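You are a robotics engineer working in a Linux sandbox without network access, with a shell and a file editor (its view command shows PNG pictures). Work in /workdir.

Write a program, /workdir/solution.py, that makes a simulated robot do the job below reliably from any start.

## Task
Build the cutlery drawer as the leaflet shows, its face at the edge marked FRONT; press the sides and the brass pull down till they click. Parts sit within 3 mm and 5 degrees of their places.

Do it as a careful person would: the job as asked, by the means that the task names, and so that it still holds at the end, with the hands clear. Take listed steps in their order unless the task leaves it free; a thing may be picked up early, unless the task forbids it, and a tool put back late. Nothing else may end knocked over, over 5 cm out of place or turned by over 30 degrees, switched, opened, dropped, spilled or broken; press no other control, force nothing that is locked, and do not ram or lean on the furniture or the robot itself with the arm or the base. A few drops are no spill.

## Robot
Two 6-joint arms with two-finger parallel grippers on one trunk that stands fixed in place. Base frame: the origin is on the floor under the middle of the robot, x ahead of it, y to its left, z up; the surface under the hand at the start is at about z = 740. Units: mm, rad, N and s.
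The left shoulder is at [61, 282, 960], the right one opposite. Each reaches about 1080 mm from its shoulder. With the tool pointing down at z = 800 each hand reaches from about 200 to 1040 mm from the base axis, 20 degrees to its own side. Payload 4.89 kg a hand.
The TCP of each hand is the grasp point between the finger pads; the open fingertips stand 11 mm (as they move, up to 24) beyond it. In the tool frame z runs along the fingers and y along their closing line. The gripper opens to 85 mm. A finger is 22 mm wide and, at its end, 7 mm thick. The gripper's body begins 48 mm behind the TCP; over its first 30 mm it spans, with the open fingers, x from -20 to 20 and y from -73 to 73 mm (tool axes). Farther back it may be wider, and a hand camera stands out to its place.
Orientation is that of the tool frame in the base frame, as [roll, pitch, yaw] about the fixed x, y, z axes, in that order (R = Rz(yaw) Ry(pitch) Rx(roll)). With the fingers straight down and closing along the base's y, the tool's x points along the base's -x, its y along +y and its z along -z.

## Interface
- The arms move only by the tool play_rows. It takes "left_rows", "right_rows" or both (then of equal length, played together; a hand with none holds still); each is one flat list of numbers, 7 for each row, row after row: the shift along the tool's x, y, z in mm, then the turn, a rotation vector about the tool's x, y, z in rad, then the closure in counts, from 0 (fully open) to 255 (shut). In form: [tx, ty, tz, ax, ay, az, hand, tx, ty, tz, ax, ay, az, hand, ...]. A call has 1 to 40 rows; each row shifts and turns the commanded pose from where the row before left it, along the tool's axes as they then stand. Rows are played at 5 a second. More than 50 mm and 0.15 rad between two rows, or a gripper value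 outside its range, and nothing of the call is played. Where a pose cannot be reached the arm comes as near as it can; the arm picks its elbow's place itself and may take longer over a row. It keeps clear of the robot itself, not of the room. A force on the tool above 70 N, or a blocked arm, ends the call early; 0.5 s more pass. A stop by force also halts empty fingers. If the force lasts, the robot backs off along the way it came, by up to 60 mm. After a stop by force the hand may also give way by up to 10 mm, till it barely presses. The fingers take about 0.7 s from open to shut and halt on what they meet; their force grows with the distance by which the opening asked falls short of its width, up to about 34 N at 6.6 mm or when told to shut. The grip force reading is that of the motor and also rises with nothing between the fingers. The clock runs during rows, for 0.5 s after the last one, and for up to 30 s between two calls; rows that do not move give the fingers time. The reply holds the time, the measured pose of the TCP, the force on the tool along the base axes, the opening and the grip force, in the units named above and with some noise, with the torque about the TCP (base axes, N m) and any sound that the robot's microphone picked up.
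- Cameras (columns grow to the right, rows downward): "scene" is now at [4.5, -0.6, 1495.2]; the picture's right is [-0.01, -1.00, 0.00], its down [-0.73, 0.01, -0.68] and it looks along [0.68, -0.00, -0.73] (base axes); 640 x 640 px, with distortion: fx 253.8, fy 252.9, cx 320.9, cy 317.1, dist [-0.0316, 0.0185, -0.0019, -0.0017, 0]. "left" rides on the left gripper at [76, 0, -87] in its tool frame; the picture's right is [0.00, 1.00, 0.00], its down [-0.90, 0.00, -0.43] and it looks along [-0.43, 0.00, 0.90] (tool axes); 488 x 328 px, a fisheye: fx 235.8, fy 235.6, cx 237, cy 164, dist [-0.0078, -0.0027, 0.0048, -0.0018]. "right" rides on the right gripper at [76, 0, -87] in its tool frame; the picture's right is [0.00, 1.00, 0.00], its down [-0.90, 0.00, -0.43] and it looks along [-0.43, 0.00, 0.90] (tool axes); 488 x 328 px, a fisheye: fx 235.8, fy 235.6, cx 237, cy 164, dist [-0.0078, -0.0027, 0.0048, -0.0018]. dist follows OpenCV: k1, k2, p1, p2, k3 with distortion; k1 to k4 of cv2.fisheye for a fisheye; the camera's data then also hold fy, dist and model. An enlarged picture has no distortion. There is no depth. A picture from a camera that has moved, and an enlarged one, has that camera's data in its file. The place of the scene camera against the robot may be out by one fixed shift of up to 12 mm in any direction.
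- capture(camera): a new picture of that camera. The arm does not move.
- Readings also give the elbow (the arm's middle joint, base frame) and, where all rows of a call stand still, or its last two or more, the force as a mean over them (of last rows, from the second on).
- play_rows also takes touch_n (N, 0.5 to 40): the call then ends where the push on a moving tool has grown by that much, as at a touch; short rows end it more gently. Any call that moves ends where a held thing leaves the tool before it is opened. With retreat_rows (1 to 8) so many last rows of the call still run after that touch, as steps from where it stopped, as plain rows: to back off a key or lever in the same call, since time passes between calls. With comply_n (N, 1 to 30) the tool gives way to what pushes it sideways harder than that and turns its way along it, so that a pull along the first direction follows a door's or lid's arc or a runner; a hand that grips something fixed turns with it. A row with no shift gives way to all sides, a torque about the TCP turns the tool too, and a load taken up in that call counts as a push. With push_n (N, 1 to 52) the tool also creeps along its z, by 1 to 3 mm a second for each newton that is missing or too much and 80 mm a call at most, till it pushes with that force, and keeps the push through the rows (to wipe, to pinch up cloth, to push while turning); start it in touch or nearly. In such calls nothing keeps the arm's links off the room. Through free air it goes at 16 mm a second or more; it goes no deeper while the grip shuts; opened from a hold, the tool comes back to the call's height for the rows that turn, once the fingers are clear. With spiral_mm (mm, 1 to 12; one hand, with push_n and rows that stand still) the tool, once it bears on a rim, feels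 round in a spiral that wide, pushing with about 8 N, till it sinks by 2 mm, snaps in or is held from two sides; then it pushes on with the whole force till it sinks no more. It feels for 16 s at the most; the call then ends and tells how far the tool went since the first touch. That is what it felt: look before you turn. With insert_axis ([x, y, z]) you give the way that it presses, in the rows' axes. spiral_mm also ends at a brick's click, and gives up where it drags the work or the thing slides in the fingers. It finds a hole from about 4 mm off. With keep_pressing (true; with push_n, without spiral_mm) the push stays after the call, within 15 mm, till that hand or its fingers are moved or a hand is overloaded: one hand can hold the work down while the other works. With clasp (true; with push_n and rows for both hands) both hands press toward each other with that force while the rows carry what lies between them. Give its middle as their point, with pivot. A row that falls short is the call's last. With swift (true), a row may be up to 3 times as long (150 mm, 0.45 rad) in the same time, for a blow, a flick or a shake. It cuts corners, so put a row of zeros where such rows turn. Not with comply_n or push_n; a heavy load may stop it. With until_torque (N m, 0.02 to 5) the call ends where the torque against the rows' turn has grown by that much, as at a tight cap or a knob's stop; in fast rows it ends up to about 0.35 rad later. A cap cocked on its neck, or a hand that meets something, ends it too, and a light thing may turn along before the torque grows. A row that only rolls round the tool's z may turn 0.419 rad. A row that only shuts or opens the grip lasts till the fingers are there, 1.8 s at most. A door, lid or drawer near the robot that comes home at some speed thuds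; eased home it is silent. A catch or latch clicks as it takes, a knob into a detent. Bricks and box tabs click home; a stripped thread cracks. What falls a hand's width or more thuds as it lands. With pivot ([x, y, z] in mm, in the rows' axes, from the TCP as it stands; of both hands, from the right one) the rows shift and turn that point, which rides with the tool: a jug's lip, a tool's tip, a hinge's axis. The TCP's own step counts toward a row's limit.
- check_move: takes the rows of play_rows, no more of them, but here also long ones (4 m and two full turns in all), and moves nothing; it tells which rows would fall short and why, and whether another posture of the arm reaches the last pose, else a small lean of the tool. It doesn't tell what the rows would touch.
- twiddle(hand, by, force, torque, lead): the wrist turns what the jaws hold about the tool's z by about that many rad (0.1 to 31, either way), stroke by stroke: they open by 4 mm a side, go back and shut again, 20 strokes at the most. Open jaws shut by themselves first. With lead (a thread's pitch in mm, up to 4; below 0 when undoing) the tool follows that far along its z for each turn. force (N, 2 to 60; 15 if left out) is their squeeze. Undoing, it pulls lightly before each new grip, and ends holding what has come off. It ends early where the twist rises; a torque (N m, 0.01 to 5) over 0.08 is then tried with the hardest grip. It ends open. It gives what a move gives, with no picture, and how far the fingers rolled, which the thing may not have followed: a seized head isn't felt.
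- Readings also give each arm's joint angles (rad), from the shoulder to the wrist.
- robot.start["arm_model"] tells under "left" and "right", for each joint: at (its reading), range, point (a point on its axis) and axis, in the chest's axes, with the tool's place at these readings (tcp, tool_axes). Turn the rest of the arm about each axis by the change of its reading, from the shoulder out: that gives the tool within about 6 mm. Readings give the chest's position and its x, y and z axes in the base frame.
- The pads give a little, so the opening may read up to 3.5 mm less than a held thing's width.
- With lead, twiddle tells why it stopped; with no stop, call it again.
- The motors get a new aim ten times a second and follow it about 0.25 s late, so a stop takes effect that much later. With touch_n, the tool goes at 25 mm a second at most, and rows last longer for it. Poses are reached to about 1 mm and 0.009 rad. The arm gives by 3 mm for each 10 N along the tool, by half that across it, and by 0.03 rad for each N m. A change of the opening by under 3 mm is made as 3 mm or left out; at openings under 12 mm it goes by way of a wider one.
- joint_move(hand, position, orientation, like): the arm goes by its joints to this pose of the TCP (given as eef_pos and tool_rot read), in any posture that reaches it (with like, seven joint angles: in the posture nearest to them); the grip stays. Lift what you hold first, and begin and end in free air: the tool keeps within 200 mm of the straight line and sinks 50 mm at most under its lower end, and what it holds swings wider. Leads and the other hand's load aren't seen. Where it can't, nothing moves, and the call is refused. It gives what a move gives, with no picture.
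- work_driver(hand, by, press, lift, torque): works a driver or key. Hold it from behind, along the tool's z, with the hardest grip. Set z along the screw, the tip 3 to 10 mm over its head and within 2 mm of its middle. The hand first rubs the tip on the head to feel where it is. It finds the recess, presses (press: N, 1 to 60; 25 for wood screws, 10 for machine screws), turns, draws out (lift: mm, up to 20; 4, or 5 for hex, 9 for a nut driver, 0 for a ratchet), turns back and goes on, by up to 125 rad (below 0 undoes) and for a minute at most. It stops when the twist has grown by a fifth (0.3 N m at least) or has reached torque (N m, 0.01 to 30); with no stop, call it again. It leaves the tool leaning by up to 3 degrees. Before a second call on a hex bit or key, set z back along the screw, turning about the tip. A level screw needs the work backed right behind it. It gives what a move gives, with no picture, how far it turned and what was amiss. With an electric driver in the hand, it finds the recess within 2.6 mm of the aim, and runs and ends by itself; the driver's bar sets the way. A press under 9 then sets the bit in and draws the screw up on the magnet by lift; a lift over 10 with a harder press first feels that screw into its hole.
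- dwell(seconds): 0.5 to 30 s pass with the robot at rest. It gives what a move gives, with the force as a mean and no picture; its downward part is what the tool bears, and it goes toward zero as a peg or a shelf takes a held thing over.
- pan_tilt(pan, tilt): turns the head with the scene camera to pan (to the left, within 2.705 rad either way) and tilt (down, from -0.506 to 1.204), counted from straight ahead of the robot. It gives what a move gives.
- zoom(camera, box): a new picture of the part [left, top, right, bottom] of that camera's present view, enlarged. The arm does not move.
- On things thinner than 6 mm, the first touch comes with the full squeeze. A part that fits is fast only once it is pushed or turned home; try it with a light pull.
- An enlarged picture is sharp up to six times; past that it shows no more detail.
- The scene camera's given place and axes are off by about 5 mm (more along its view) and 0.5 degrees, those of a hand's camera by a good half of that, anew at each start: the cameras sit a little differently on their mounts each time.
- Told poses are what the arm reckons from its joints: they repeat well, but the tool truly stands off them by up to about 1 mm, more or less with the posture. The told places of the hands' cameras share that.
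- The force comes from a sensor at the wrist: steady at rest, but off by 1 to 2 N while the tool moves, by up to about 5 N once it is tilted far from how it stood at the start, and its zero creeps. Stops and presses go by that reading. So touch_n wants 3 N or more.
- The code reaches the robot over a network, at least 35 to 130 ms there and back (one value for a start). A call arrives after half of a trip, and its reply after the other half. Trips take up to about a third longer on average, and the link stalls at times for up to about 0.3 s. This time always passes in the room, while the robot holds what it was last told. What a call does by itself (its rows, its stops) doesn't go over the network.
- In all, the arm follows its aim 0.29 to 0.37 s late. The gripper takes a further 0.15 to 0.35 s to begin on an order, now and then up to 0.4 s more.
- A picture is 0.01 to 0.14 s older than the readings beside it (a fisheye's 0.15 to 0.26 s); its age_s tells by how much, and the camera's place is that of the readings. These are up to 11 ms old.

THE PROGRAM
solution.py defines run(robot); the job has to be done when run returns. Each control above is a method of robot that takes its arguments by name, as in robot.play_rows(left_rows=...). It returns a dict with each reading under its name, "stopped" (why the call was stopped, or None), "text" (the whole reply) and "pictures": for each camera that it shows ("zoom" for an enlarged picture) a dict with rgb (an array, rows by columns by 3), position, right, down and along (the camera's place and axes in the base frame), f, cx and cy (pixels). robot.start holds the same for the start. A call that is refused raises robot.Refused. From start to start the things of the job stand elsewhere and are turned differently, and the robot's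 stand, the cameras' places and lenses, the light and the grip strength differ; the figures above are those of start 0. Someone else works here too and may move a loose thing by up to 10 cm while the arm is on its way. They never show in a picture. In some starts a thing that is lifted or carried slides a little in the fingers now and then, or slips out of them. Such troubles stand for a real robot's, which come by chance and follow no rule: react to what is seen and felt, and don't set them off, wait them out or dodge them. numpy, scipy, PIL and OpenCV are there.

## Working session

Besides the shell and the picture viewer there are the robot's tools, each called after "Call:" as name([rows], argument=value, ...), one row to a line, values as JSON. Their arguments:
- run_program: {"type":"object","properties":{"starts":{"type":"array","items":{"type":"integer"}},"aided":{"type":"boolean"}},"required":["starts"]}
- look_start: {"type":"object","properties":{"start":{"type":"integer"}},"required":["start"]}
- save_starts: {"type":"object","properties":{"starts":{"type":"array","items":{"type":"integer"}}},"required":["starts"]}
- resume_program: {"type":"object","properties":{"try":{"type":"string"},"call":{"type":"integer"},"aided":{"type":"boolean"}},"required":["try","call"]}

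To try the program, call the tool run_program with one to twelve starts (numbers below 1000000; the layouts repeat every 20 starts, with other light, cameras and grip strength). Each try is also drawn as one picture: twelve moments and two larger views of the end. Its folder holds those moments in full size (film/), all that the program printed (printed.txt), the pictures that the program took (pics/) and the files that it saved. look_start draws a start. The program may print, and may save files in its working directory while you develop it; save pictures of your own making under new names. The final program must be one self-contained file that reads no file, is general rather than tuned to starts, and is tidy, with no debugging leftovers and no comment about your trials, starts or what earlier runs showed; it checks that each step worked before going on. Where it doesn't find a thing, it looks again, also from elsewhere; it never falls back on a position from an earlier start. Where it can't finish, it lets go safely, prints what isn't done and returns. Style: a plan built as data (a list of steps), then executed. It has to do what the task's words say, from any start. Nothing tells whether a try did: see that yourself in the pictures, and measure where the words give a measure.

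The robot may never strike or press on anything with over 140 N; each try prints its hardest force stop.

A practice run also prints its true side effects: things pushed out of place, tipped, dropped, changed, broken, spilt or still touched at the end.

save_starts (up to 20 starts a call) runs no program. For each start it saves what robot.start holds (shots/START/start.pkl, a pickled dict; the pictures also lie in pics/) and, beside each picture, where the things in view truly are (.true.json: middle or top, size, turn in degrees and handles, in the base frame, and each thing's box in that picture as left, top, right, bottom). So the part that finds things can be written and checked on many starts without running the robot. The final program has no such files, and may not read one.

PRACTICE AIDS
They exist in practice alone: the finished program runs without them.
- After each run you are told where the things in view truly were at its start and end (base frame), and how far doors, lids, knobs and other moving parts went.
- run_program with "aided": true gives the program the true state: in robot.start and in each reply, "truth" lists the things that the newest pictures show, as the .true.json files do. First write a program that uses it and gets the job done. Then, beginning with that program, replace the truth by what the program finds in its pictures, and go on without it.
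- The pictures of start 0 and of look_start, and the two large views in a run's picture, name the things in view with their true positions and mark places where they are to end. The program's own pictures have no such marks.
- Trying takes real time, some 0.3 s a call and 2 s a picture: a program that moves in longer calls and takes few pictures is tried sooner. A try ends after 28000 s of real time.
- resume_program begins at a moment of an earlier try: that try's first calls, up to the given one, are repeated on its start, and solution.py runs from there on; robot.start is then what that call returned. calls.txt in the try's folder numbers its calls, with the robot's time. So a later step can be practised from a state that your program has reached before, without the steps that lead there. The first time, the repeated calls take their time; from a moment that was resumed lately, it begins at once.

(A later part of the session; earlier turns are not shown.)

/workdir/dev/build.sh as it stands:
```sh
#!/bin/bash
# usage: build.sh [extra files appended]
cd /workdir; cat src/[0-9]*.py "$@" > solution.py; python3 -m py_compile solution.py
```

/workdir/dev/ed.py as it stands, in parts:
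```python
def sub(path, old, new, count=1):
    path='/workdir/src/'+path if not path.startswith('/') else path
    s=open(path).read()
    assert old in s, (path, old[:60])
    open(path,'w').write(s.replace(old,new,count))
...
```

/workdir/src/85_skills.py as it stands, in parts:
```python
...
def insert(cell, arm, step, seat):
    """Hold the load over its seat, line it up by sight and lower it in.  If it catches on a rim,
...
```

```bash
cd /workdir && cat src/80_survey.py
```

```text
# ---------------------------------------------------------------------------------------------
# Finding things
# ---------------------------------------------------------------------------------------------

SURE, LIKELY, DOUBTFUL = 0.72, 0.6, 0.48
FLOATING = (12.0, 12.0, 12.0, 0.01, 0.01, 0.06)
CLOSE = (4.0, 4.0, 2.0, 0.03, 0.03, 0.04)
STANDING = (6.0, 6.0, 0.05, 0.002, 0.002, 0.06)
SLIDING = (5.0, 5.0, 0.3, 0.001, 0.001, 0.03)
POSTURE_ERROR = (0.7, 0.7, 0.6, 0.0005, 0.0005, 0.001)
SEARCH_ORDER = ("inner front", "back", "face", "till", "right side", "left side", "cross divider",
                "long divider", "short divider", "pull")


def usual_rests(name):
    """How the part stands on the table or in a rack."""
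    half = SHAPES[name].half
    return [shift(z=TABLE + floor + half[2]) for floor in (0, RACK_FLOOR)[:1 + (half[1] < 10)]]


def odd_rests(name, floors):
    """How the thing may lie or lean, rolled about its length, at these heights above the table."""
    shape = SHAPES[name]
    rolls = np.arange(4 if len(shape.symmetries) > 2 else 8) * np.pi / 4
    return [shift(z=TABLE + floor - shape.boxes.at(spin(X, roll)).lowest()) @ spin(X, roll)
            for roll in rolls for floor in floors]


def rivals(world, part):
    """The names of the parts, not yet found, that this one may be taken for."""
    return [other.name for other in world.parts
            if other.pose is None and other.name == LOOKALIKES.get(part.name)]


def search(world, part, pictures, rests, spread, region):
    """The best finding of the part in a region of the table, or None."""
    known = world.solids(without=[part]).grown(1.5)
    poses = candidates(pictures, part.shape, rests, spread, known, region, 6)
    return identify(part.name, poses, pictures, spread, known, rivals(world, part))


def search_upright(world, part, pictures, region):
    return search(world, part, pictures, usual_rests(part.name), RESTING, region)


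def search_fallen(world, part, pictures, region, floors=(4,)):
    return search(world, part, pictures, odd_rests(part.name, floors), LEANING, region)


def tiles(cell):
    """Enlarged pictures of the whole table."""
    (front, right), (_, left) = cell.world.table
    return [cell.from_afar(np.array([front + 270, y, TABLE]), 280)
            for y in np.linspace(right + 190, left - 190, 5)]


def sweep(cell):
    """Pictures from the hands, of one piece of the table after the other."""
    for x, y in ((780, 350), (780, -350), (1000, -380), (1000, 380), (560, 400), (560, 0),
                 (560, -400), (950, 0), (850, -600), (850, 600)):
        place = np.array([x, y, TABLE])
        picture = cell.view(cell.nearest(place)[0], place, 330)
        if picture:
            yield picture


def ink(picture, pose, known):
    """The shares of print and of hidden spots on the strip where the word FRONT would be."""
    points = carry(pose, np.mgrid[-70:70:1.0, -105:-65:1.0, 6:7].transpose(1, 2, 3, 0)[:, :, 0])
    pixels = picture.project(points)
    hidden = (known + picture.arms.grown(4)).hide(picture.eye, points.reshape(-1, 3))
    seen = picture.shows(pixels) & ~hidden.reshape(points.shape[:2])
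    light = picture.sample(picture.smooth.mean(2), pixels)
    ground = cv2.morphologyEx(light, cv2.MORPH_CLOSE, np.ones((11, 11), np.uint8))
    return np.mean(seen & (light < 0.87 * ground)), np.mean(~seen)


def turn_to_front(world, pictures):
    """Turn the bottom's frame so that the printed edge is its front; returns whether the print
    itself was seen."""
    known = world.solids(without=[world.bottom]).grown(5)
    poses = [world.bottom.pose, world.bottom.pose @ HALF_TURN["z"]]
    shares = np.array([np.mean([ink(picture, pose, known) for picture in pictures], 0)
                       for pose in poses])
    world.bottom.pose = poses[np.argmax(shares @ (1, 0.01))]
    return shares[:, 0].max() > 0.015


def lying(pose):
    """The bottom's pose, laid flat on the table."""
    return shift(*pose[:2, 3], TABLE + SHAPES["bottom"].half[2]) @ spin(Z, heading(pose))


def fit_hand_mounts(pictures, pose):
    """Fit the bottom, from this pose on, and the mounts of the hands' cameras to the pictures."""
    shape, estimate = SHAPES["bottom"], Estimate(pose, (15, 15, 0.3, 0.001, 0.001, 0.05))
    mounts = list(dict.fromkeys(picture.mount for picture in pictures))
    for mount in mounts:
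        mount.adjust(-mount.change)
    sightings = [Sighting(picture, shape, estimate, Boxes()) for picture in pictures]
    fit(sightings, [estimate], (30, 15, 8))
    fit(sightings, [estimate, *mounts], (8, 4, 2))
    for sighting in sightings:
        sighting.estimate = Estimate(estimate.pose, POSTURE_ERROR)
    fit(sightings, [*(sighting.estimate for sighting in sightings), *mounts], (4, 2, 1))
    return judge(pictures, shape, estimate.pose, Boxes())


def calibrate(cell, far_pictures):
    """Find the bottom, and on it how the cameras sit on their mounts.  Returns the pictures."""
    world, bottom, scene = cell.world, cell.world.bottom, cell.mounts["scene"]
    seen = search(world, bottom, far_pictures, usual_rests("bottom"), FLOATING, world.table)
    if not seen or seen.score < 0.3:
        raise Setback("the drawer's bottom isn't to be seen")
    bottom.pose = lying(seen.pose)
    views = [cell.view(arm, bottom.pose[:3, 3], distance, arm.sign * turn) for arm in cell.arms
             for distance, turn in ((330, -0.3), (280, -1.4), (250, 0.9))]
    pictures = [picture for picture in views if picture]
    crosswise = bottom.pose, bottom.pose @ spin(Z, np.pi / 2)
    finding = fit_hand_mounts(
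        pictures, max(crosswise, key=lambda pose: fit_hand_mounts(pictures, pose).evidence))
    if finding.score < 0.3:
        raise Setback("the hands' cameras don't show the drawer's bottom where it seemed to be")
    bottom.pose = finding.pose
    scene.adjust(np.r_[(bottom.pose - seen.pose)[:3, 3] @ cell.overview.told[:3, :3], 0, 0, 0])
    fit([Sighting(picture, bottom.shape, Estimate(bottom.pose, RESTING), Boxes())
         for picture in far_pictures], [scene], (8, 4, 2, 1))
    return pictures


def find_leaflet(world, picture):
    """The leaflet leans away from the robot; find where its white foot meets the table."""
    half = world.leaflet.shape.half
    rest = shift(z=TABLE + 6) @ spin(X, -0.62) @ shift(z=half[2])
    rim = np.array([(x, 0, -1) for x in np.linspace(-1, 1, 12)]
                   + [(x, 0, z) for x in (-1, 1) for z in np.linspace(-0.9, -0.5, 4)])
    turns = np.array([spin(Z, yaw - np.pi / 2) @ rest for yaw in np.linspace(-0.3, 0.3, 13)])
    (front, right), (rear, left) = world.table
    places = np.mgrid[front + 200:rear:10, right + 250:left - 250:15, 0:1].reshape(3, -1).T
    rates = np.zeros((len(turns), len(places)))
    for (colour, margin), (row, turn) in itertools.product((("white", -8), ("table", 12)),
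                                                           enumerate(turns)):
        pixels = picture.project(places[:, None] + carry(turn, rim * (half + margin)))
        rates[row] += picture.sample(np.uint8(picture.colours[colour]), pixels).mean(1)
    row, column = np.unravel_index(rates.argmax(), rates.shape)
    pose = shift(*places[column]) @ turns[row]
    finding = refine([picture], world.leaflet.shape, pose, RESTING, Boxes(), (12, 6))
    world.leaflet.pose = finding.pose


def sunk(world, part, pictures, above):
    """The finding of the part somewhere straight under a pose, or None."""
    known = world.solids(without=[part])
    poses = (raised(squared(above), -drop) for drop in range(0, 200, 5))
    poses = itertools.takewhile(
        lambda pose: clearance(part.shape.boxes.at(pose), known.grown(-3)) > -3, poses)
    poses = sorted(poses, key=lambda pose: -judge(pictures, part.shape, pose, known).score)
    return identify(part.name, poses[:3], pictures, LEANING, known, rivals(world, part))


def search_around(world, part, pictures, near):
    """The best finding of a part that stands, or has fallen, near a pose; or None."""
    region, drawer = world.around(near[:3, 3], 260), world.drawer().boxes.at(world.bottom.pose)
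    by_drawer = len(world.built) > 1 and part.shape.hull.at(near).gap(drawer, 150) < 150
    floors = (4, 22, 57, 80) if by_drawer else (4, 22)
    findings = [sunk(world, part, pictures, near), search_upright(world, part, pictures, region),
                search_fallen(world, part, pictures, region, floors)]
    log('   found', [f and (round(f.score, 2), round(f.merit)) for f in findings])
    return likeliest(findings)


def look_for(cell, part, near):
    """Look for a part near a pose, from more and more sides and each time at the best finding
    so far; returns whether it was found."""
    place, pictures = np.r_[near[:2, 3], TABLE + 20], []
    for choice, turn, least in ((0, 0.0, SURE), (0, 1.3, LIKELY), (1, 0.0, LIKELY),
                                (0, -1.3, DOUBTFUL)):
        arm = cell.nearest(place)[choice]
        picture = cell.view(arm, place, 300, turn)
        if picture:
            close_by = surroundings(place, part.shape.half[0] + 90)
            pictures += [picture, cell.zoom(arm.side, picture, close_by),
                         cell.from_afar(place, 260)]
            finding = search_around(cell.world, part, pictures, near)
            if finding and finding.score > 0.4:
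                in_view = np.linalg.norm(finding.pose[:3, 3] - place) < 100
                if cell.world.accept(part, finding, least if in_view else SURE):
                    return True
                place = finding.pose[:3, 3]
    return False


def find_parts(cell, pictures):
    """Find the missing parts, the plainest first.  What is unsure is looked at from close by."""
    world, more = cell.world, sweep(cell)

    def missing():
        return [part for name in SEARCH_ORDER for part in world.parts
                if part.name == name and part.pose is None]

    for count in (2, 4, 4):
        pictures = pictures + list(itertools.islice(more, count if missing() else 0))
        for part in missing():
            world.accept(part, search_upright(world, part, pictures, world.table), SURE)
        for part in missing():
            finding = search_upright(world, part, pictures, world.table)
            if not world.accept(part, finding, SURE):
                finding = likeliest([finding, search_fallen(world, part, pictures, world.table)])
                if finding and not world.accept(part, finding, SURE) and finding.score > 0.4:
                    look_for(cell, part, finding.pose)


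def rack_goes_on(slot, pictures, known):
    """Whether the pictures show the long edges of a rack at this slot."""
    along = slot.axes[0][:, 0]
    points = slot.centres[0] + RACK_HEIGHT / 2 * Z + np.outer(np.linspace(-50, 50, 12), along)
    edges = Edges(points, np.tile(along, (12, 1)), np.tile(20 * Z, (12, 2, 1)), np.zeros(12, bool))
    clarities = [picture.match(seen, 10)[2] for picture in pictures
                 for seen in [picture.visible(edges, known)] if len(seen.points)]
    return len(clarities) > 0 and np.concatenate(clarities).mean() > 0.6


def map_racks(world, pictures):
    """Note the racks under the parts, with their empty slots."""
    known = world.solids().grown(12)
    for slot in (rack_slot(part.shape, part.pose) for part in world.loose):
        if not len(slot) or slot.gap(world.bottom.boxes()) < -5:
            continue
        world.racks += slot
        for step in (-20 * slot.axes[0][:, 1], 20 * slot.axes[0][:, 1]):
            beyond = (slot.at(shift(*(count * step))) for count in range(1, 6))
            world.racks += joined(itertools.takewhile(
                lambda empty: rack_goes_on(empty, pictures, known), beyond))


def map_table(world, pictures):
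    """Note how far the table's top reaches."""
    xs, ys = np.arange(300.0, 1400.0, 10.0), np.arange(-950.0, 951.0, 10.0)
    spots = np.stack(np.meshgrid(xs, ys, [TABLE], indexing="ij"), -1)[:, :, 0]
    bare = np.zeros(spots.shape[:2], np.uint8)
    for picture in pictures:
        pixels = picture.project(spots)
        bare |= picture.shows(pixels) & picture.sample(np.uint8(picture.colours["table"]), pixels)
    bare = cv2.morphologyEx(bare, cv2.MORPH_OPEN, np.ones((4, 4), np.uint8))
    labels = cv2.connectedComponents(bare)[1]
    top = (labels > 0) & (np.bincount(labels.ravel())[labels] > 400)
    rows, columns = xs[top.sum(1) > 15], ys[top.sum(0) > 12]
    if min(len(rows), len(columns)) < 40:
        raise Setback("the table isn't to be seen")
    world.table = np.array([[rows[0] + 22, columns[0]], [rows[-1], columns[-1]]])


def survey(cell):
    """Find everything on the table."""
    world = cell.world
    for arm in cell.arms:
        cell.rest(arm)
    whole = cell.from_afar(np.array([750.0, 0.0, TABLE]), 760)
    map_table(world, [whole])
    far_pictures = tiles(cell)
    near_pictures = calibrate(cell, far_pictures)
    map_table(world, [whole])
    find_leaflet(world, whole)
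    find_parts(cell, far_pictures + near_pictures[::3])
    turn_to_front(world, near_pictures)
    map_racks(world, far_pictures)


def find(cell, part):
    """Find a part that isn't where it was: first near there, then anywhere."""
    if part.last_pose is None or not look_for(cell, part, part.last_pose):
        for arm in cell.arms:
            cell.rest(arm)
        find_parts(cell, tiles(cell))
    if part.pose is None:
        raise Setback(f"the {part.name} isn't to be seen")


def find_lost(cell):
    for part in cell.world.parts:
        if part.pose is None and part.last_pose is not None:
            find(cell, part)


def confirm(world, part, pictures, earlier=()):
    """Measure a loose part from close by, and make sure that it is what and where it was."""
    twins = [other for other in world.loose if other.name == LOOKALIKES.get(part.name)]
    known, before = world.solids(without=[part]).grown(1.5), part.pose
    names = [twin.name for twin in twins]
    starts = (before, CLOSE), (world.settled(part.shape, squared(before)), STANDING)
    finding, square = (identify(part.name, [pose], [*earlier, *pictures], spread, known, names)
                       for pose, spread in starts)
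    if square and (not finding or square.score > finding.score - 0.05):
        finding = square
    log('   scores', finding and (round(finding.score, 2), round(judge(pictures, part.shape, finding.pose, known).score, 2)))
    if not finding or judge(pictures, part.shape, finding.pose, known).score < 0.42:
        for unsure in [part] + ([] if finding else twins):
            unsure.lose()
        raise Setback(f"the {part.name} isn't where it was")
    part.pose = nearest_alike(part.shape, world.settled(part.shape, finding.pose), before)
    if apart(part.shape, part.pose, before) > 12:
        raise Setback(f"the {part.name} stands otherwise than it seemed")


def measure_drawer(world, pictures, mounts=()):
    """Fit the drawer, as far as it is built, and the given mounts to the pictures; search them
    if the drawer has moved.  Returns its sightings."""
    shape, before = world.drawer(), lying(world.bottom.pose)
    known = world.solids(without=world.built).grown(3)
    finding = refine(pictures, shape, before, SLIDING, known, (5.0, 2.5, 1.2, 0.8), mounts)
    if finding.score < SURE:
        poses = candidates(pictures, shape, usual_rests("bottom"), RESTING, known,
                           world.around(before[:3, 3], 330), 4)
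        poses = [lying(nearest_alike(shape, pose, before)) for pose in poses]
        poses += [before @ shift(*way) for way in 12 * np.array([X, -X, Y, -Y])]
        finding = max([finding] + [refine(pictures, shape, pose, SLIDING, known) for pose in poses],
                      key=lambda found: found.score)
    log('   drawer %.2f' % finding.score)
    close_by = judge(pictures[:1], shape, finding.pose, known)
    world.drawer_doubted = max(finding.score, close_by.score) < 0.4
    if world.drawer_doubted:
        raise Setback("the drawer isn't where it was")
    world.set_drawer(lying(finding.pose))
    estimate = Estimate(world.bottom.pose, SLIDING)
    return [Sighting(picture, shape, estimate, known) for picture in pictures]


def look_at_drawer(cell):
    """Measure the drawer from above, or from afar if no hand gets there; returns the pictures."""
    place = cell.world.bottom.pose[:3, 3]
    views = (cell.view(arm, place, 290) for arm in cell.nearest(place))
    pictures = [next(filter(None, views), None) or cell.from_afar(place, 300)]
    measure_drawer(cell.world, pictures)
    return pictures


@dataclass
class Refit:
    """A way to fit a part anew: how far the fit may stray, the changes to start it from, round
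    by round, and the rating that makes a wider one needless."""
    spread: tuple
    rounds: list
    enough: float = SURE

    def apply(self, part, pictures, known, pivot):
        """How well the pictures bear out the best fit, and its sightings."""
        best = part.pose
        for changes in self.rounds:
            fits = []
            for change in changes:
                estimate = Estimate(pivot @ change @ inverse(pivot) @ best, self.spread, pivot)
                sightings = [Sighting(picture, part.shape, estimate, known) for picture in pictures]
                fit(sightings, [estimate])
                score = judge(pictures, part.shape, estimate.pose, known).score
                fits.append((score - apart(part.shape, estimate.pose, part.pose) / 800, sightings))
            rating, sightings = max(fits, key=lambda fitted: fitted[0])
            best = sightings[0].estimate.pose
        return rating, sightings


def measure_part(world, part, pictures, pivot, refits, drawer):
    """Fit the part about the pivot, more and more widely while it fits badly, and then together
    with the drawer's sightings and the cameras' mounts.  A wider fit counts only if it is better
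    on the whole and hardly worse in any picture.  Returns how well the part fits."""
    known, rating, shares = world.solids(without=[part]).grown(0.5), -np.inf, 0.0
    for refit in refits:
        new_rating, new_sightings = refit.apply(part, pictures, known, pivot)
        new_shares = np.array([judge([picture], part.shape, new_sightings[0].estimate.pose,
                                     known).score for picture in pictures])
        if new_rating > rating + 0.08 and np.all(new_shares > shares - 0.18):
            rating, sightings, shares = new_rating, new_sightings, new_shares
        if rating > refit.enough:
            break
    unknowns = [estimate for sighting in sightings + drawer
                for estimate in (sighting.estimate, sighting.picture.mount)]
    fit(sightings + drawer, list(dict.fromkeys(unknowns)), (1.5, 0.8))
    part.pose = sightings[0].estimate.pose
    if drawer:
        world.set_drawer(level(drawer[0].estimate.pose))
    return rating
```

```bash
cd /workdir && cat src/85_skills.py src/90_plan.py src/95_run.py
```

```text
# ---------------------------------------------------------------------------------------------
# What the hands do
# ---------------------------------------------------------------------------------------------

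def slid(sinks, tilts):
    """The fit of a load that may have sunk and turned between the pads."""
    return Refit((1.5, 0.7, 4.0, 0.0005, 0.05, 0.0005),
                 [[shift(z=-sink) @ spin(Y, tilt) for sink in sinks for tilt in tilts],
                  [shift(along) for along in (0, -2.5, 2.5)]])


STILL_HELD = Refit((0.4, 0.05, 0.6, 0.0005, 0.002, 0.0005), [[shift()]], DOUBTFUL)
SLID = slid((0, 6), (0, -0.07, 0.07, -0.18, 0.18))
SLID_FAR = slid((-6, 0, 6, 12, 18), (0, -0.1, 0.1, -0.26, 0.26))
SEATED = Refit((1.5, 1.5, 4.0, 0.03, 0.03, 0.01),
               [[shift(z=rise) for rise in (0, 5, 11)] + [shift(y=off) for off in (-9, -4, 4, 9)]])
NUDGES = ((0, 0), (0, 0), (0, 1.5), (0, -1.5), (2, 0), (-2, 0))
SHAKES = ((0, 0, -1), (1.2, 0, -1.5), (0, 1.2, -1.5), (-1.2, 0, -2), (0, -1.2, -2), (0, 0, -3),
          (0, 0, -4.5))
SHOWING_ROOM = ((0, 0), (40, 0), (0, 40), (40, 80), (100, 80), (170, 80))
LOOK_DISTANCE = 110.0
GIVE = 0.26
FIRM, GENTLE = 50.0, 12.0


def stand_off(cell, tool, opening):
    """The tool's pose, backed off till the fingers, open or shut, are clear of everything."""
    obstacles, fingers = cell.world.obstacles(), gripper_boxes(opening) + gripper_boxes(0)
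    poses = [tool @ shift(z=-back) for back in np.arange(15.0, 120.0, 3.0)]
    return next((pose for pose in poses if fingers.at(pose).gap(obstacles) > 6), poses[-1])


def close_on(arm, part, grasp):
    """Slide the open fingers over the part and shut them on it."""
    start = arm.aim
    met = arm.touch(part.pose @ grasp.tool, 8)
    if not met:
        arm.set_opening(0)
    if met or abs(arm.opening - grasp.width) > 3.5:
        arm.set_opening(grasp.opening)
        arm.move(start, step=15.0)
        raise Setback(f"the {arm.side} hand got no hold of the {part.name}")
    error = difference(arm.pose, part.pose @ grasp.tool) * (1, 0, 1, 0, 1, 0)
    arm.load, arm.grasp = part, grasp
    arm.hold = inverse(grasp.tool @ make_pose(error[:3], error[3:]))


def take(cell, arm, part, grasp):
    """Look at the part from some way off and from close by, then take hold of it."""
    arm.set_opening(grasp.opening)
    cell.travel(arm, within_reach(arm, part.pose @ grasp.tool @ shift(z=-LOOK_DISTANCE)))
    pictures = cell.close_ups(arm, part)
    confirm(cell.world, part, pictures)
    cell.travel(arm, stand_off(cell, part.pose @ grasp.tool, grasp.opening))
    confirm(cell.world, part, cell.close_ups(arm, part), earlier=pictures)
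    arm.move(stand_off(cell, part.pose @ grasp.tool, grasp.opening))
    close_on(arm, part, grasp)


def let_go(cell, arm):
    """Open the fingers and draw them off the part."""
    arm.load = None
    arm.set_opening(arm.grasp.opening)
    arm.move(stand_off(cell, arm.aim, arm.grasp.opening), step=15.0)


def lift(cell, arm):
    """Raise the load straight up till it is free."""
    part, start = arm.load, arm.aim
    height = free_height(part.boxes(), cell.world.obstacles(without=[part]), 6.0) + 10
    if arm.touch(raised(start, height), 15):
        arm.touch(start, 15)
        let_go(cell, arm)
        raise Setback(f"the {part.name} is stuck")


def pick(cell, transfer, part):
    """Pick the part up, unless the arm holds it already."""
    if transfer.arm.load is not part:
        cell.engage(transfer.arm)
        take(cell, transfer.arm, part, transfer.grasp)
        lift(cell, transfer.arm)


def show_load(cell, arm):
    """If the scene camera sees a thin load edge on, turn it; returns whether it was turned."""
    place, obstacles = arm.load.pose[:3, 3], cell.world.obstacles(without=[arm.load])
    sight = unit(cell.overview.eye - place)
    if arm.grasp.width > 20 or abs(arm.aim[:3, 1] @ sight) > 0.4:
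        return False
    for (inward, rise), turn in itertools.product(SHOWING_ROOM, (0.5, -0.5, 0.8, -0.8, 1.2, -1.2)):
        nearer = place + inward * toward_base(arm, place) + rise * Z
        pose = shift(*nearer) @ spin(Z, turn) @ shift(*-place) @ arm.aim
        posture = arm.posture(pose)
        if (abs(pose[:3, 1] @ sight) > 0.5 and clearance(arm.moving().at(pose), obstacles) > 12
                and posture.easy and abs(posture.turn - arm.posture(arm.aim).turn) < 2):
            cell.travel(arm, pose)
            return True
    return False


def measure_load(cell, arm, with_drawer=False, edge_on=False):
    """Measure how the load sits between the pads, along which it may have slid."""
    world, part, tool = cell.world, arm.load, arm.pose
    pictures = cell.close_ups(arm, part, [part, *world.built] if with_drawer else [part])
    drawer = measure_drawer(world, pictures, [pictures[-1].mount]) if with_drawer else []
    pivot = tool @ shift(z=6) @ spin(Y, np.arctan2(tool[2, 0], tool[2, 2]))
    refits = [STILL_HELD, SLID, SLID_FAR] if edge_on else [SLID, SLID_FAR]
    measure_part(world, part, pictures, pivot, refits, drawer)
    arm.hold = inverse(tool) @ part.pose


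def set_down(cell, arm, goal):
    """Carry the load to a place on the table and leave it there."""
    part = arm.load
    cell.travel(arm, raised(goal, TRAVEL_MARGIN + 5) @ inverse(arm.hold))
    show_load(cell, arm)
    measure_load(cell, arm)
    cell.travel(arm, raised(goal, 8) @ inverse(arm.hold))
    arm.touch(raised(goal, -6) @ inverse(arm.hold), 4)
    part.pose = goal
    let_go(cell, arm)


def hand_over(cell, part, giver, meeting, taker):
    """Pass the part from one hand to the other."""
    pick(cell, giver, part)
    cell.travel(giver.arm, meeting @ inverse(giver.arm.hold))
    measure_load(cell, giver.arm)
    expected = part.pose
    try:
        take(cell, taker.arm, part, taker.grasp)
    finally:
        part.pose = expected if part.pose is None else part.pose
        giver.arm.hold = inverse(giver.arm.pose) @ part.pose
    let_go(cell, giver.arm)
    cell.travel(giver.arm, giver.arm.aim @ shift(z=-50))
    cell.rest(giver.arm)


def line_up(cell, arm, tool_at, height):
    """Bring the load to this height over its seat, and correct its place by sight."""
    world, part = cell.world, arm.load
    cell.travel(arm, tool_at(height + 20))
    edge_on = show_load(cell, arm)
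    measure_load(cell, arm, with_drawer=True)
    if edge_on:
        cell.travel(arm, tool_at(height + 20))
    for _ in range(4):
        arm.move(tool_at(height))
        expected = inverse(world.bottom.pose) @ part.pose
        measure_load(cell, arm, with_drawer=True, edge_on=edge_on)
        if apart(part.shape, inverse(world.bottom.pose) @ part.pose, expected) < 1.5:
            break
    arm.move(tool_at(height))


def pass_rim(arm, tool_at, rim):
    """Ease the load past a rim, shaking it a little; returns whether it hangs free again."""
    arm.play([arm.aim] * 3)
    free = arm.force[2]
    log('   reach', (difference(arm.pose, arm.aim) * K6).round(1))
    if arm.touch(tool_at(rim + 1.5), 8):
        return False
    poses = [tool_at(rim + z, x, y) for x, y, z in SHAKES for _ in range(2)]
    stopped = arm.play(poses + poses[-1:] * 2, touch_n=20)
    log('   rim', rim, 'force', arm.force - (0, 0, free), arm.link.readings[arm.side + "_moment"], stopped)
    return not stopped and arm.force[2] - free < 1.4


def insert(cell, arm, step, seat):
    """Hold the load over its seat, line it up by sight and lower it in.  If it catches on a rim,
    try again, later also a little aside."""
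    world, part, top = cell.world, arm.load, step.rims[0]

    def tool_at(height, x=0.0, y=0.0):
        over = shift(x, y - step.lead * np.clip(height / top, 0, 1), height)
        return world.bottom.pose @ over @ seat @ shift(*nudge) @ inverse(arm.hold)

    cell.engage(arm)
    for nudge in NUDGES:
        line_up(cell, arm, tool_at, top + 5)
        if all(pass_rim(arm, tool_at, rim) for rim in step.rims):
            if step.rub:
                arm.touch(tool_at(1), 5)
                arm.play([tool_at(1, step.rub * x) for x in (0, 0.5, 1, 1, 0, -1, -1, -1, 0, 0)])
            arm.touch(tool_at(-3), 20 if part.shape.catches else 10)
        short = (inverse(world.bottom.pose) @ part.pose)[2, 3] - seat[2, 3]
        log('   short %.1f' % short, nudge)
        if cell.clicked or short < min(top / 2, 6.5):
            return let_go(cell, arm)
        arm.move(raised(arm.aim, top + 20 - short), step=14.0)
    world.drawer_doubted = True
    raise Setback(f"the {part.name} doesn't go in")


def fingertip_on(cell, places):
    """Set shut fingertips on the first of the places; returns their arm and its force reading
    from before the touch."""
    plan = plan_fingertip(cell.arms, places, cell.world.obstacles())
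    if plan is None:
        raise Setback("no hand reaches the place to press on")
    arm, pose = plan
    cell.engage(arm)
    arm.set_opening(0)
    if arm.opening > 3.5:
        arm.set_opening(arm.opening + 18)
        raise Setback(f"something is still between the fingers of the {arm.side} hand")
    cell.travel(arm, raised(pose, 15))
    free = arm.force
    if not arm.touch(raised(pose, -12), 5):
        arm.move(raised(pose, 15))
        raise Setback("there was nothing to press on")
    return arm, free


def press(cell, part, place, force):
    """Press on a place on the part's top, harder and harder up to the force or till it clicks.
    The push is aimed into the bottom, so as not to lever the drawer.  Returns the tool's pose."""
    bottom, point = cell.world.bottom.pose, carry(part.pose, (*place, part.shape.half[2]))
    foot = carry(bottom, np.clip(carry(inverse(bottom), point), -123, 123) * (1, 1, 0))
    arm, free = fingertip_on(cell, [point])
    start, latched = arm.aim, cell.link.latched
    excess = gripper_boxes(0).at(start).gap(part.boxes())
    log('   excess at touch %.1f' % excess)
    if excess > 3.2:
        part.pose = raised(part.pose, excess)
        raise Setback(f"the {part.name} stands higher than it seemed")
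    for _ in range(12):
        push = arm.force - free
        wanted = min(push[2] + 20, force + 7) * unit(point - foot)
        log('   pressing', arm.pose[:3, 3] - start[:3, 3], arm.aim[:3, 3] - start[:3, 3], push, 'wanted', wanted)
        if (push[2] > force or cell.link.latched != latched
                or arm.play([shift(*(GIVE * (push - wanted))) @ arm.aim] * 3)):
            break
    pressed = arm.pose
    log('   pressed', arm.pose[:3, 3] - start[:3, 3], arm.force - free, 'excess %.1f' % gripper_boxes(0).at(pressed).gap(part.boxes()))
    arm.move(start, raised(start, 15), step=15.0)
    return pressed


def click_home(cell, parts):
    """Press on the first of the parts, and on all of them if a catch has popped open, till all
    catches hold; returns whether they do."""
    parts = [part for part in parts if part.shape.catches]
    suspects = parts if cell.link.popped else parts[:1]
    for part, place in ((part, place) for part in suspects for place in part.shape.catches):
        if cell.link.latched < len(parts):
            press(cell, part, place, FIRM)
    return cell.link.latched >= len(parts)


def drag(cell, part, place, way, force):
    """Draw a part over the table with the fingertips, which press on a place on its top."""
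    arm, _ = fingertip_on(cell, [place, place + way])
    poses = arm.way(arm.aim, shift(*way) @ arm.aim, max(5.0, np.linalg.norm(way) / 36))
    arm.play([arm.aim] * 3 + poses, push_n=force)
    part.pose = shift(*way) @ part.pose
    arm.move(raised(arm.aim, 30), step=15.0)


def inspect(cell, part, seat):
    """Look at a part in its seat; returns its shift and turn from there."""
    world, place = cell.world, part.pose[:3, 3]
    arm = min(cell.arms, key=lambda arm: np.linalg.norm(arm.aim[:3, 3] - place))
    if np.linalg.norm(arm.aim[:3, 3] - place) < 150:
        cell.travel(arm, within_reach(arm, arm.aim @ shift(z=-60)))
    else:
        cell.view(arm, place, 220)
    pictures = cell.close_ups(arm, part, [part, *world.built])
    drawer = measure_drawer(world, pictures, [pictures[-1].mount])
    part.pose = world.bottom.pose @ seat
    score = measure_part(world, part, pictures, part.pose, [SEATED], drawer)
    if score < 0.35 and not cell.clicked:
        part.lose()
        raise Setback(f"the {part.name} isn't in its seat")
    log('   off', (difference(part.pose, world.bottom.pose @ seat) * K6).round(1))
    return difference(part.pose, world.bottom.pose @ seat)


def get_clear(cell):
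    """Raise the hands that are low."""
    world = cell.world
    for arm in cell.arms:
        arm.aim = arm.pose
        boxes = arm.moving().at(arm.aim)
        if boxes.lowest() < TABLE + 110:
            height = free_height(boxes, world.obstacles(without=[arm.load]), 8.0)
            arm.touch(raised(arm.aim, height + (0 if arm.load else 15)), 15)
        if not arm.load and arm.aim[2, 3] < TABLE + 140:
            cell.travel(arm, within_reach(arm, raised(arm.aim, TABLE + 150 - arm.aim[2, 3])))


# ---------------------------------------------------------------------------------------------
# The leaflet's steps
# ---------------------------------------------------------------------------------------------

@dataclass(eq=False)
class Step:
    """A part and its seat.  The rims are the heights over the seat at which the part enters
    holes or grooves.  It starts down in front of its seat by the lead, to keep it off its
    neighbours.  Just over its seat it moves to and fro by the rub, to drop into a notch."""
    part: str
    seat: np.ndarray
    rims: tuple
    lead: float = 0.0
    rub: float = 0.0


ACROSS = np.pi / 2
ASSEMBLY = [
    Step("left side", seat("left side", -123, 0, yaw=ACROSS), (9,)),
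    Step("right side", seat("right side", 123, 0, yaw=ACROSS), (9,)),
    Step("inner front", seat("inner front", 0, -123), (68,)),
    Step("back", seat("back", 0, 123), (68,)),
    Step("cross divider", seat("cross divider", 0, 58), (68,)),
    *(Step("long divider", seat("long divider", x, -32.5, yaw=ACROSS), (68, 45))
      for x in LONG_SLOTS),
    *(Step("short divider", seat("short divider", x, 90.5, yaw=ACROSS), (68, 45))
      for x in SHORT_SLOTS),
    Step("face", seat("face", 0, -145.2, foot=3), (77, 20), lead=2.5),
    Step("pull", seat("pull", 0, -153.4, foot=82), (16,), rub=3.5),
    Step("till", seat("till", 0, 88, foot=57), (23,), lead=1.5),
]


# ---------------------------------------------------------------------------------------------
# Carrying out the plan
# ---------------------------------------------------------------------------------------------

ATTEMPTS = 12
TOLERANCE = 2.0


def park(cell, part, onward=None, site=None):
    """Set the part down clear of the drawer and of its way to a new site; returns whether there
    was a way to."""
    bottom = cell.world.bottom
    site = bottom.pose if site is None else site
    keep_clear = (swept(bottom.shape.boxes, bottom.pose, site).grown(-30)
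                  + finished_drawer(ASSEMBLY).at(site))
    transfer = plan_parking(cell.arms, cell.world, part, keep_clear, onward)
    if transfer:
        pick(cell, transfer, part)
        set_down(cell, transfer.arm, transfer.goal)
    return transfer is not None


def pass_on(cell, part, goal):
    """Get the part from one hand into the other; returns whether there was a way to."""
    handover = plan_handover(cell.arms, cell.world, part, goal)
    if handover:
        hand_over(cell, part, *handover)
    return handover is not None


def draw_out(cell, part):
    """Draw the part to where it is easier to take; returns whether there was a way to."""
    way = None if holder(cell.arms, part) else plan_drag(cell.arms, cell.world, part)
    if way is not None:
        drag(cell, part, top_of(part), way, 8)
        part.lose()
        get_clear(cell)
        find(cell, part)
    return way is not None


def prepare(cell):
    """Clear a site that the arms reach well, bring the bottom there and read its print."""
    world, bottom = cell.world, cell.world.bottom
    if world.drawer_doubted:
        look_at_drawer(cell)
    find_lost(cell)
    site = plan_site(cell.arms, world, ASSEMBLY)
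    log('site', site[:2, 3] - bottom.pose[:2, 3])
    hindrances = in_the_way(world, site, ASSEMBLY) + [arm.load for arm in cell.arms if arm.load]
    for part in reversed(dict.fromkeys(hindrances)):
        if not park(cell, part, site=site):
            draw_out(cell, part)
            raise Setback(f"the {part.name} is in the way")
    way = site[:3, 3] - bottom.pose[:3, 3]
    if np.linalg.norm(way) > 10:
        drag(cell, bottom, top_of(bottom) + 60 * unit(way), way, 20)
    pictures = look_at_drawer(cell)
    if not turn_to_front(world, pictures):
        raise Setback("the word FRONT isn't to be seen")
    if apart(bottom.shape, bottom.pose, site) > 35:
        raise Setback("the bottom isn't at its site")


def fetch(cell, part, step):
    """Get the part into a hand that can seat it; returns the transfer that is left to do."""
    world = cell.world
    for _ in range(4):
        goal = world.bottom.pose @ step.seat
        transfer = plan_transfer(cell.arms, world, part, goal)
        if transfer:
            pick(cell, transfer, part)
            return transfer
        if not (park(cell, part, onward=goal) or pass_on(cell, part, goal)
                or draw_out(cell, part) or park(cell, part)):
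            break
    if not holder(cell.arms, part):
        for doubted in [other for other in world.loose if other.boxes().gap(part.boxes()) < 25]:
            doubted.lose()
    raise Setback(f"no hand can take the {part.name} to its seat")


def secure(cell, part, step):
    """Press the part home and make sure that it is; returns whether it is."""
    world = cell.world
    seat = inverse(world.bottom.pose) @ nearest_alike(
        part.shape, world.bottom.pose @ step.seat, part.pose)
    fast = click_home(cell, [part, *world.built])
    off = inspect(cell, part, seat)
    if part.shape.catches:
        return fast
    if np.hypot(*off[:2]) > TOLERANCE or np.abs(off[3:]).max() > 0.06:
        return False
    if abs(off[2]) < TOLERANCE:
        return True
    part.pose = upright(part.shape, part.pose)
    fingers = gripper_boxes(0).at(press(cell, part, (0, 0), GENTLE))
    return fingers.gap(part.shape.boxes.at(world.bottom.pose @ seat)) < TOLERANCE


def nearly_seated(cell, part, step):
    goal = cell.world.bottom.pose @ step.seat
    off = np.abs(difference(nearest_alike(part.shape, part.pose, goal), goal))
    limits = 4, 4, min(12, step.rims[-1] - 2), 0.1, 0.1, 0.05
    return not holder(cell.arms, part) and np.all(off < limits)


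def build_in(cell, step):
    """Take a part to its seat, unless it is there, and see it home."""
    world, part = cell.world, cell.world.next_part(step.part)
    if world.drawer_doubted:
        look_at_drawer(cell)
    if cell.clicked:
        part.pose = world.bottom.pose @ step.seat
    if not holder(cell.arms, part):
        find_lost(cell)
    if part.pose is None:
        find(cell, part)
    if not (nearly_seated(cell, part, step) and secure(cell, part, step)):
        transfer = fetch(cell, part, step)
        log('transfer', transfer.arm.side, transfer.cost)
        insert(cell, transfer.arm, step, inverse(world.bottom.pose) @ transfer.goal)
        if not secure(cell, part, step):
            raise Setback(f"the {part.name} doesn't go home")
    part.seat = step.seat
    world.set_drawer(world.bottom.pose)


def check_catches(cell):
    if not click_home(cell, cell.world.built):
        raise Setback("not all catches were heard to click")


def finish(cell):
    """Set down what is still held, and take the hands away."""
    for arm in cell.arms:
        if arm.load and not park(cell, arm.load):
            raise Setback(f"there is no place to leave the {arm.load.name}")
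    get_clear(cell)
    for arm in cell.arms:
        cell.rest(arm)


def start_afresh(cell, step=None):
    """Set down what is held, take the hands away, and doubt the drawer and the step's part."""
    cell.world.drawer_doubted = True
    part = step and cell.world.next_part(step.part)
    finish(cell)
    if part and part.pose is not None:
        part.lose()


def persist(cell, action, *arguments):
    """Carry out an action, and after a setback try it again; afresh, if that setback has come
    before.  Returns the last setback if all attempts fail, else None."""
    troubles = []
    for _ in range(ATTEMPTS):
        try:
            if troubles:
                get_clear(cell)
                if troubles.count(troubles[-1]) % 2 == 0:
                    start_afresh(cell, *arguments)
            action(cell, *arguments)
            return None
        except Setback as setback:
            log('SETBACK', setback)
            troubles.append(str(setback))
    return troubles[-1]


PLAN = [("finding the parts", survey), ("laying out the bottom", prepare),
        *((f"building in the {step.part}", build_in, step) for step in ASSEMBLY),
        ("making sure of the catches", check_catches)]


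def run(robot):
    cell = Cell(robot, [step.part for step in ASSEMBLY])
    for index, (_, action, *arguments) in enumerate(PLAN):
        trouble = persist(cell, action, *arguments)
        if trouble:
            print(f"Given up: {trouble}. Not done: {', '.join(name for name, *_ in PLAN[index:])}.")
            break
    trouble = persist(cell, finish)
    if trouble:
        print(f"The hands aren't clear: {trouble}.")
```

```bash
cd /workdir && rm -rf /tmp/src_before_c10 && cp -r src /tmp/src_before_c10 && python3 - <<'E'
import sys
sys.path.insert(0,'dev')
from ed import sub
sub('80_survey.py',"list(dict.fromkeys(unknowns)), (1.5, 0.8))","list(dict.fromkeys(unknowns)))")
E
bash dev/build.sh dev/hooks.py dev/hooks2.py && cat dev/hooks.py dev/hooks2.py dev/brief.sh dev/lg.sh && df -h /workdir | tail -1 && du -sh runs
```

```text
# ---- development hooks (never part of the final program) ----
import time, pickle, traceback
np.set_printoptions(precision=2, suppress=True, linewidth=200)
K6 = np.array([1, 1, 1, 1e3, 1e3, 1e3])
NAMES={'drawer bottom':'bottom','drawer back':'back','drawer face':'face','top till':'till','left drawer side':'left side','right drawer side':'right side','edge pull':'pull'}
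LOG = open("log.txt", "w")
def log(*a):
    print(*a, file=LOG, flush=True)
def true_parts(truth):
    out=[]
    for t in truth:
        n=NAMES.get(t['name'],t['name'])
        if n not in SHAPES: continue
        P=shift(*t['centre'])@spin(Z,np.radians(t['yaw']))
        if 'side' in n: P=P@spin(Z,np.pi/2)@shift(z=4.5)
        if n=='face': P=P@shift(y=-11.5,z=0.5)
        if n=='cross divider' and t.get('tilt',0)>60: P=P@spin(X,np.pi/2)
        out.append((n,P,t))
    return out
def err(part, truth):
    es=[difference(part.pose@S,P) for n,P,t in true_parts(truth) if n==part.name for S in (part.shape.symmetries if part.name!='bottom' else [np.eye(4)])]
    return min(es,key=lambda e:np.linalg.norm(e[:3])+50*np.linalg.norm(e[3:])) if es else None
# ---- tracing ----
CELL = []
def _truth(): return CELL[0].link.readings.get('truth') or []
def _now(): return '%.0f' % CELL[0].link.readings['time_s']
CALLS=[0]
_call = Link.call
def _call2(self, control, **a):
    CALLS[0] += 1
    r = _call(self, control, **a)
    h = r['text'].partition('heard:')[2].strip()
    if h or (r['stopped'] and 'as was asked' not in r['stopped']): log('   call', CALLS[0], control, '|', (r['stopped'] or '')[:90], '| heard', h)
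    return r
Link.call = _call2
_init = Cell.__init__
def _init2(self, *a):
    _init(self, *a); CELL.append(self)
Cell.__init__ = _init2
SHOTS = []
_pic = Cell.picture
def _pic2(self, data, camera):
    p = _pic(self, data, camera); p.data, p.cam, p.n = data, camera, CALLS[0]; return p
Cell.picture = _pic2
def trace(name, after=None):
    f = globals()[name]
    @__import__('functools').wraps(f)
    def g(*a, **k):
        log(f'[{_now()}s #{CALLS[0]} cpu{time.process_time():.0f}]', name, *[getattr(x, 'name', None) or getattr(x, 'part', None) or getattr(x, 'side', '') for x in a if not isinstance(x,(Cell,World))])
        r = f(*a, **k)
        if after: after(r, *a)
        return r
    globals()[name] = g
def _e(part):
    e = err(part, _truth()) if part.pose is not None else None
    return None if e is None else (e * K6).round(1)
def _snap(tag, world, part, pictures):
    pickle.dump(dict(tag=tag, part=world.parts.index(part), last=part.last_pose, truth=_truth(), pics=[(p.data, p.cam, p.mount.pose, (p.arms.centres, p.arms.axes, p.arms.halves)) for p in pictures],
        parts=[(p.name, p.pose, p.seat) for p in world.parts + [world.leaflet]], racks=(world.racks.centres, world.racks.axes, world.racks.halves), table=world.table, tools=[a.pose for a in CELL[0].arms]), open(f'snap_{CALLS[0]:03d}_{tag}.pkl', 'wb'))
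_confirm = confirm
def confirm(world, part, pictures, earlier=()):
    b = part.pose; _snap('confirm', world, part, [*earlier, *pictures])
    _confirm(world, part, pictures, earlier)
    log('   confirm', (difference(part.pose, b) * K6).round(1), 'err', _e(part))
_mp = measure_part
def measure_part(world, part, pictures, pivot, searches, drawer):
    b = part.pose; _snap('measure', world, part, pictures)
    r = _mp(world, part, pictures, pivot, searches, drawer)
    e = err(world.bottom, _truth())
    log('   part %.2f' % r, (difference(part.pose, b) * K6).round(1), 'err', _e(part), *(['drawer', (difference(world.bottom.pose, LASTB[0]) * K6).round(1)[[0,1,5]], 'err', None if e is None else e[:3].round(1)] if drawer else []))
    return r
_sa = search_around
def search_around(world, part, pictures, near):
    keep, part.last_pose = part.last_pose, near; _snap('find', world, part, pictures); part.last_pose = keep
    r = _sa(world, part, pictures, near)
    if r: log('   at', r.pose[:3,3], 'up', r.pose[2,:3], 'err', _e(Part(part.name, r.pose)))
    return r
LASTB=[None]
_md = measure_drawer
def measure_drawer(world, pictures, *a):
    LASTB[0] = world.bottom.pose
    return _md(world, pictures, *a)
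for _n in ('survey', 'prepare', 'build_in', 'find', 'look_for', 'pick', 'set_down', 'insert', 'press', 'inspect', 'drag', 'hand_over', 'get_clear', 'park', 'secure'):
    if _n in globals(): trace(_n)
def _state(cell):
    w = cell.world
    return dict(parts=[(p.pose, p.seat, p.last_pose) for p in w.parts + [w.leaflet]], racks=(w.racks.centres, w.racks.axes, w.racks.halves), table=w.table,
        mounts={k: m.pose for k, m in cell.mounts.items()}, closures=[a.closure for a in cell.arms], aims=[a.aim for a in cell.arms], start=START[0])
START = []
_persist = persist
def persist(cell, action, *a):
    index = next((i for i, p in enumerate(PLAN) if p[1] is action and p[2:] == a), len(PLAN))
    log(f'STEP {index} #{CALLS[0]}', a[0].part if a else '')
    pickle.dump(dict(_state(cell), index=index, calls=CALLS[0]), open(f'state_{index:02d}.pkl', 'wb'))
    return _persist(cell, action, *a)
PLAN = [(n, globals()[f.__name__], *a) for n, f, *a in PLAN]
RESUME, STOP_AT = None, None
_run0 = run
def _run(robot):
    if not RESUME:
        START.append({k: v for k, v in robot.start.items() if k != 'truth'})
        return _run0(robot)
    s = pickle.load(open(f'/workdir/runs/{RESUME[0]}/state_{RESUME[1]:02d}.pkl', 'rb')); START.append(s['start'])
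    now = dict(robot.start); robot.start = {**s['start'], **now, 'pictures': s['start']['pictures'], 'arm_model': s['start']['arm_model']}
    cell = Cell(robot, [st.part for st in ASSEMBLY]); w = cell.world; CALLS[0] = s['calls']
    for p, v in zip(w.parts + [w.leaflet], s['parts']): p.pose, p.seat, p.last_pose = v
    w.racks, w.table = Boxes(*s['racks']), s['table']
    for k, m in cell.mounts.items(): m.pose = m.prior = s['mounts'][k]
    cell.link.latched = sum(bool(p.shape.catches) for p in w.built)
    for a, c, aim in zip(cell.arms, s['closures'], s['aims']): a.closure, a.aim = c, aim
    for _, action, *a in PLAN[s['index']:STOP_AT]:
        if persist(cell, action, *a): break
def run(robot):
    try:
        _run(robot)
    except Exception:
        log(traceback.format_exc()); print('EXC', traceback.format_exc()[-300:])
    log('end', _now(), CALLS[0], 'cpu', time.process_time())
#!/bin/bash
# usage: brief.sh run_folder...  : one line a step
cd /workdir/runs
for r in "$@"; do echo "== $r $(tail -1 $r/log.txt | cut -c1-30)"; awk '/^STEP/{printf "| %s%s ", substr($4,1,2), substr($5,1,1)} /^   short/{printf "%s ",$2} /heard (snap|click)/{printf "snap "} /heard thud/{printf "THUD "} /SETBACK/{sub("SETBACK ","");printf "<%s> ",$0} /\] (find|hand_over|drag|set_down|press) /{printf "%s ",$4} /Traceback/{printf "EXC "} /force on the tool|blocked/{printf "FORCE "} END{print ""}' $r/log.txt | cut -c1-900; done
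#!/bin/bash
# usage: lg.sh run step_index [lines]
awk "/^STEP $2 /{f=1} f" /workdir/runs/$1/log.txt | sed -E 's/np.float64//g; s/ +/ /g; s/\[ /[/g; s/-0\. /0 /g; s/ 0\. / 0 /g; s/ cpu[0-9]+//' | cut -c1-170 | head -${3:-40}
/dev/vda        252G   15G   67G  18% /
13G	runs
```

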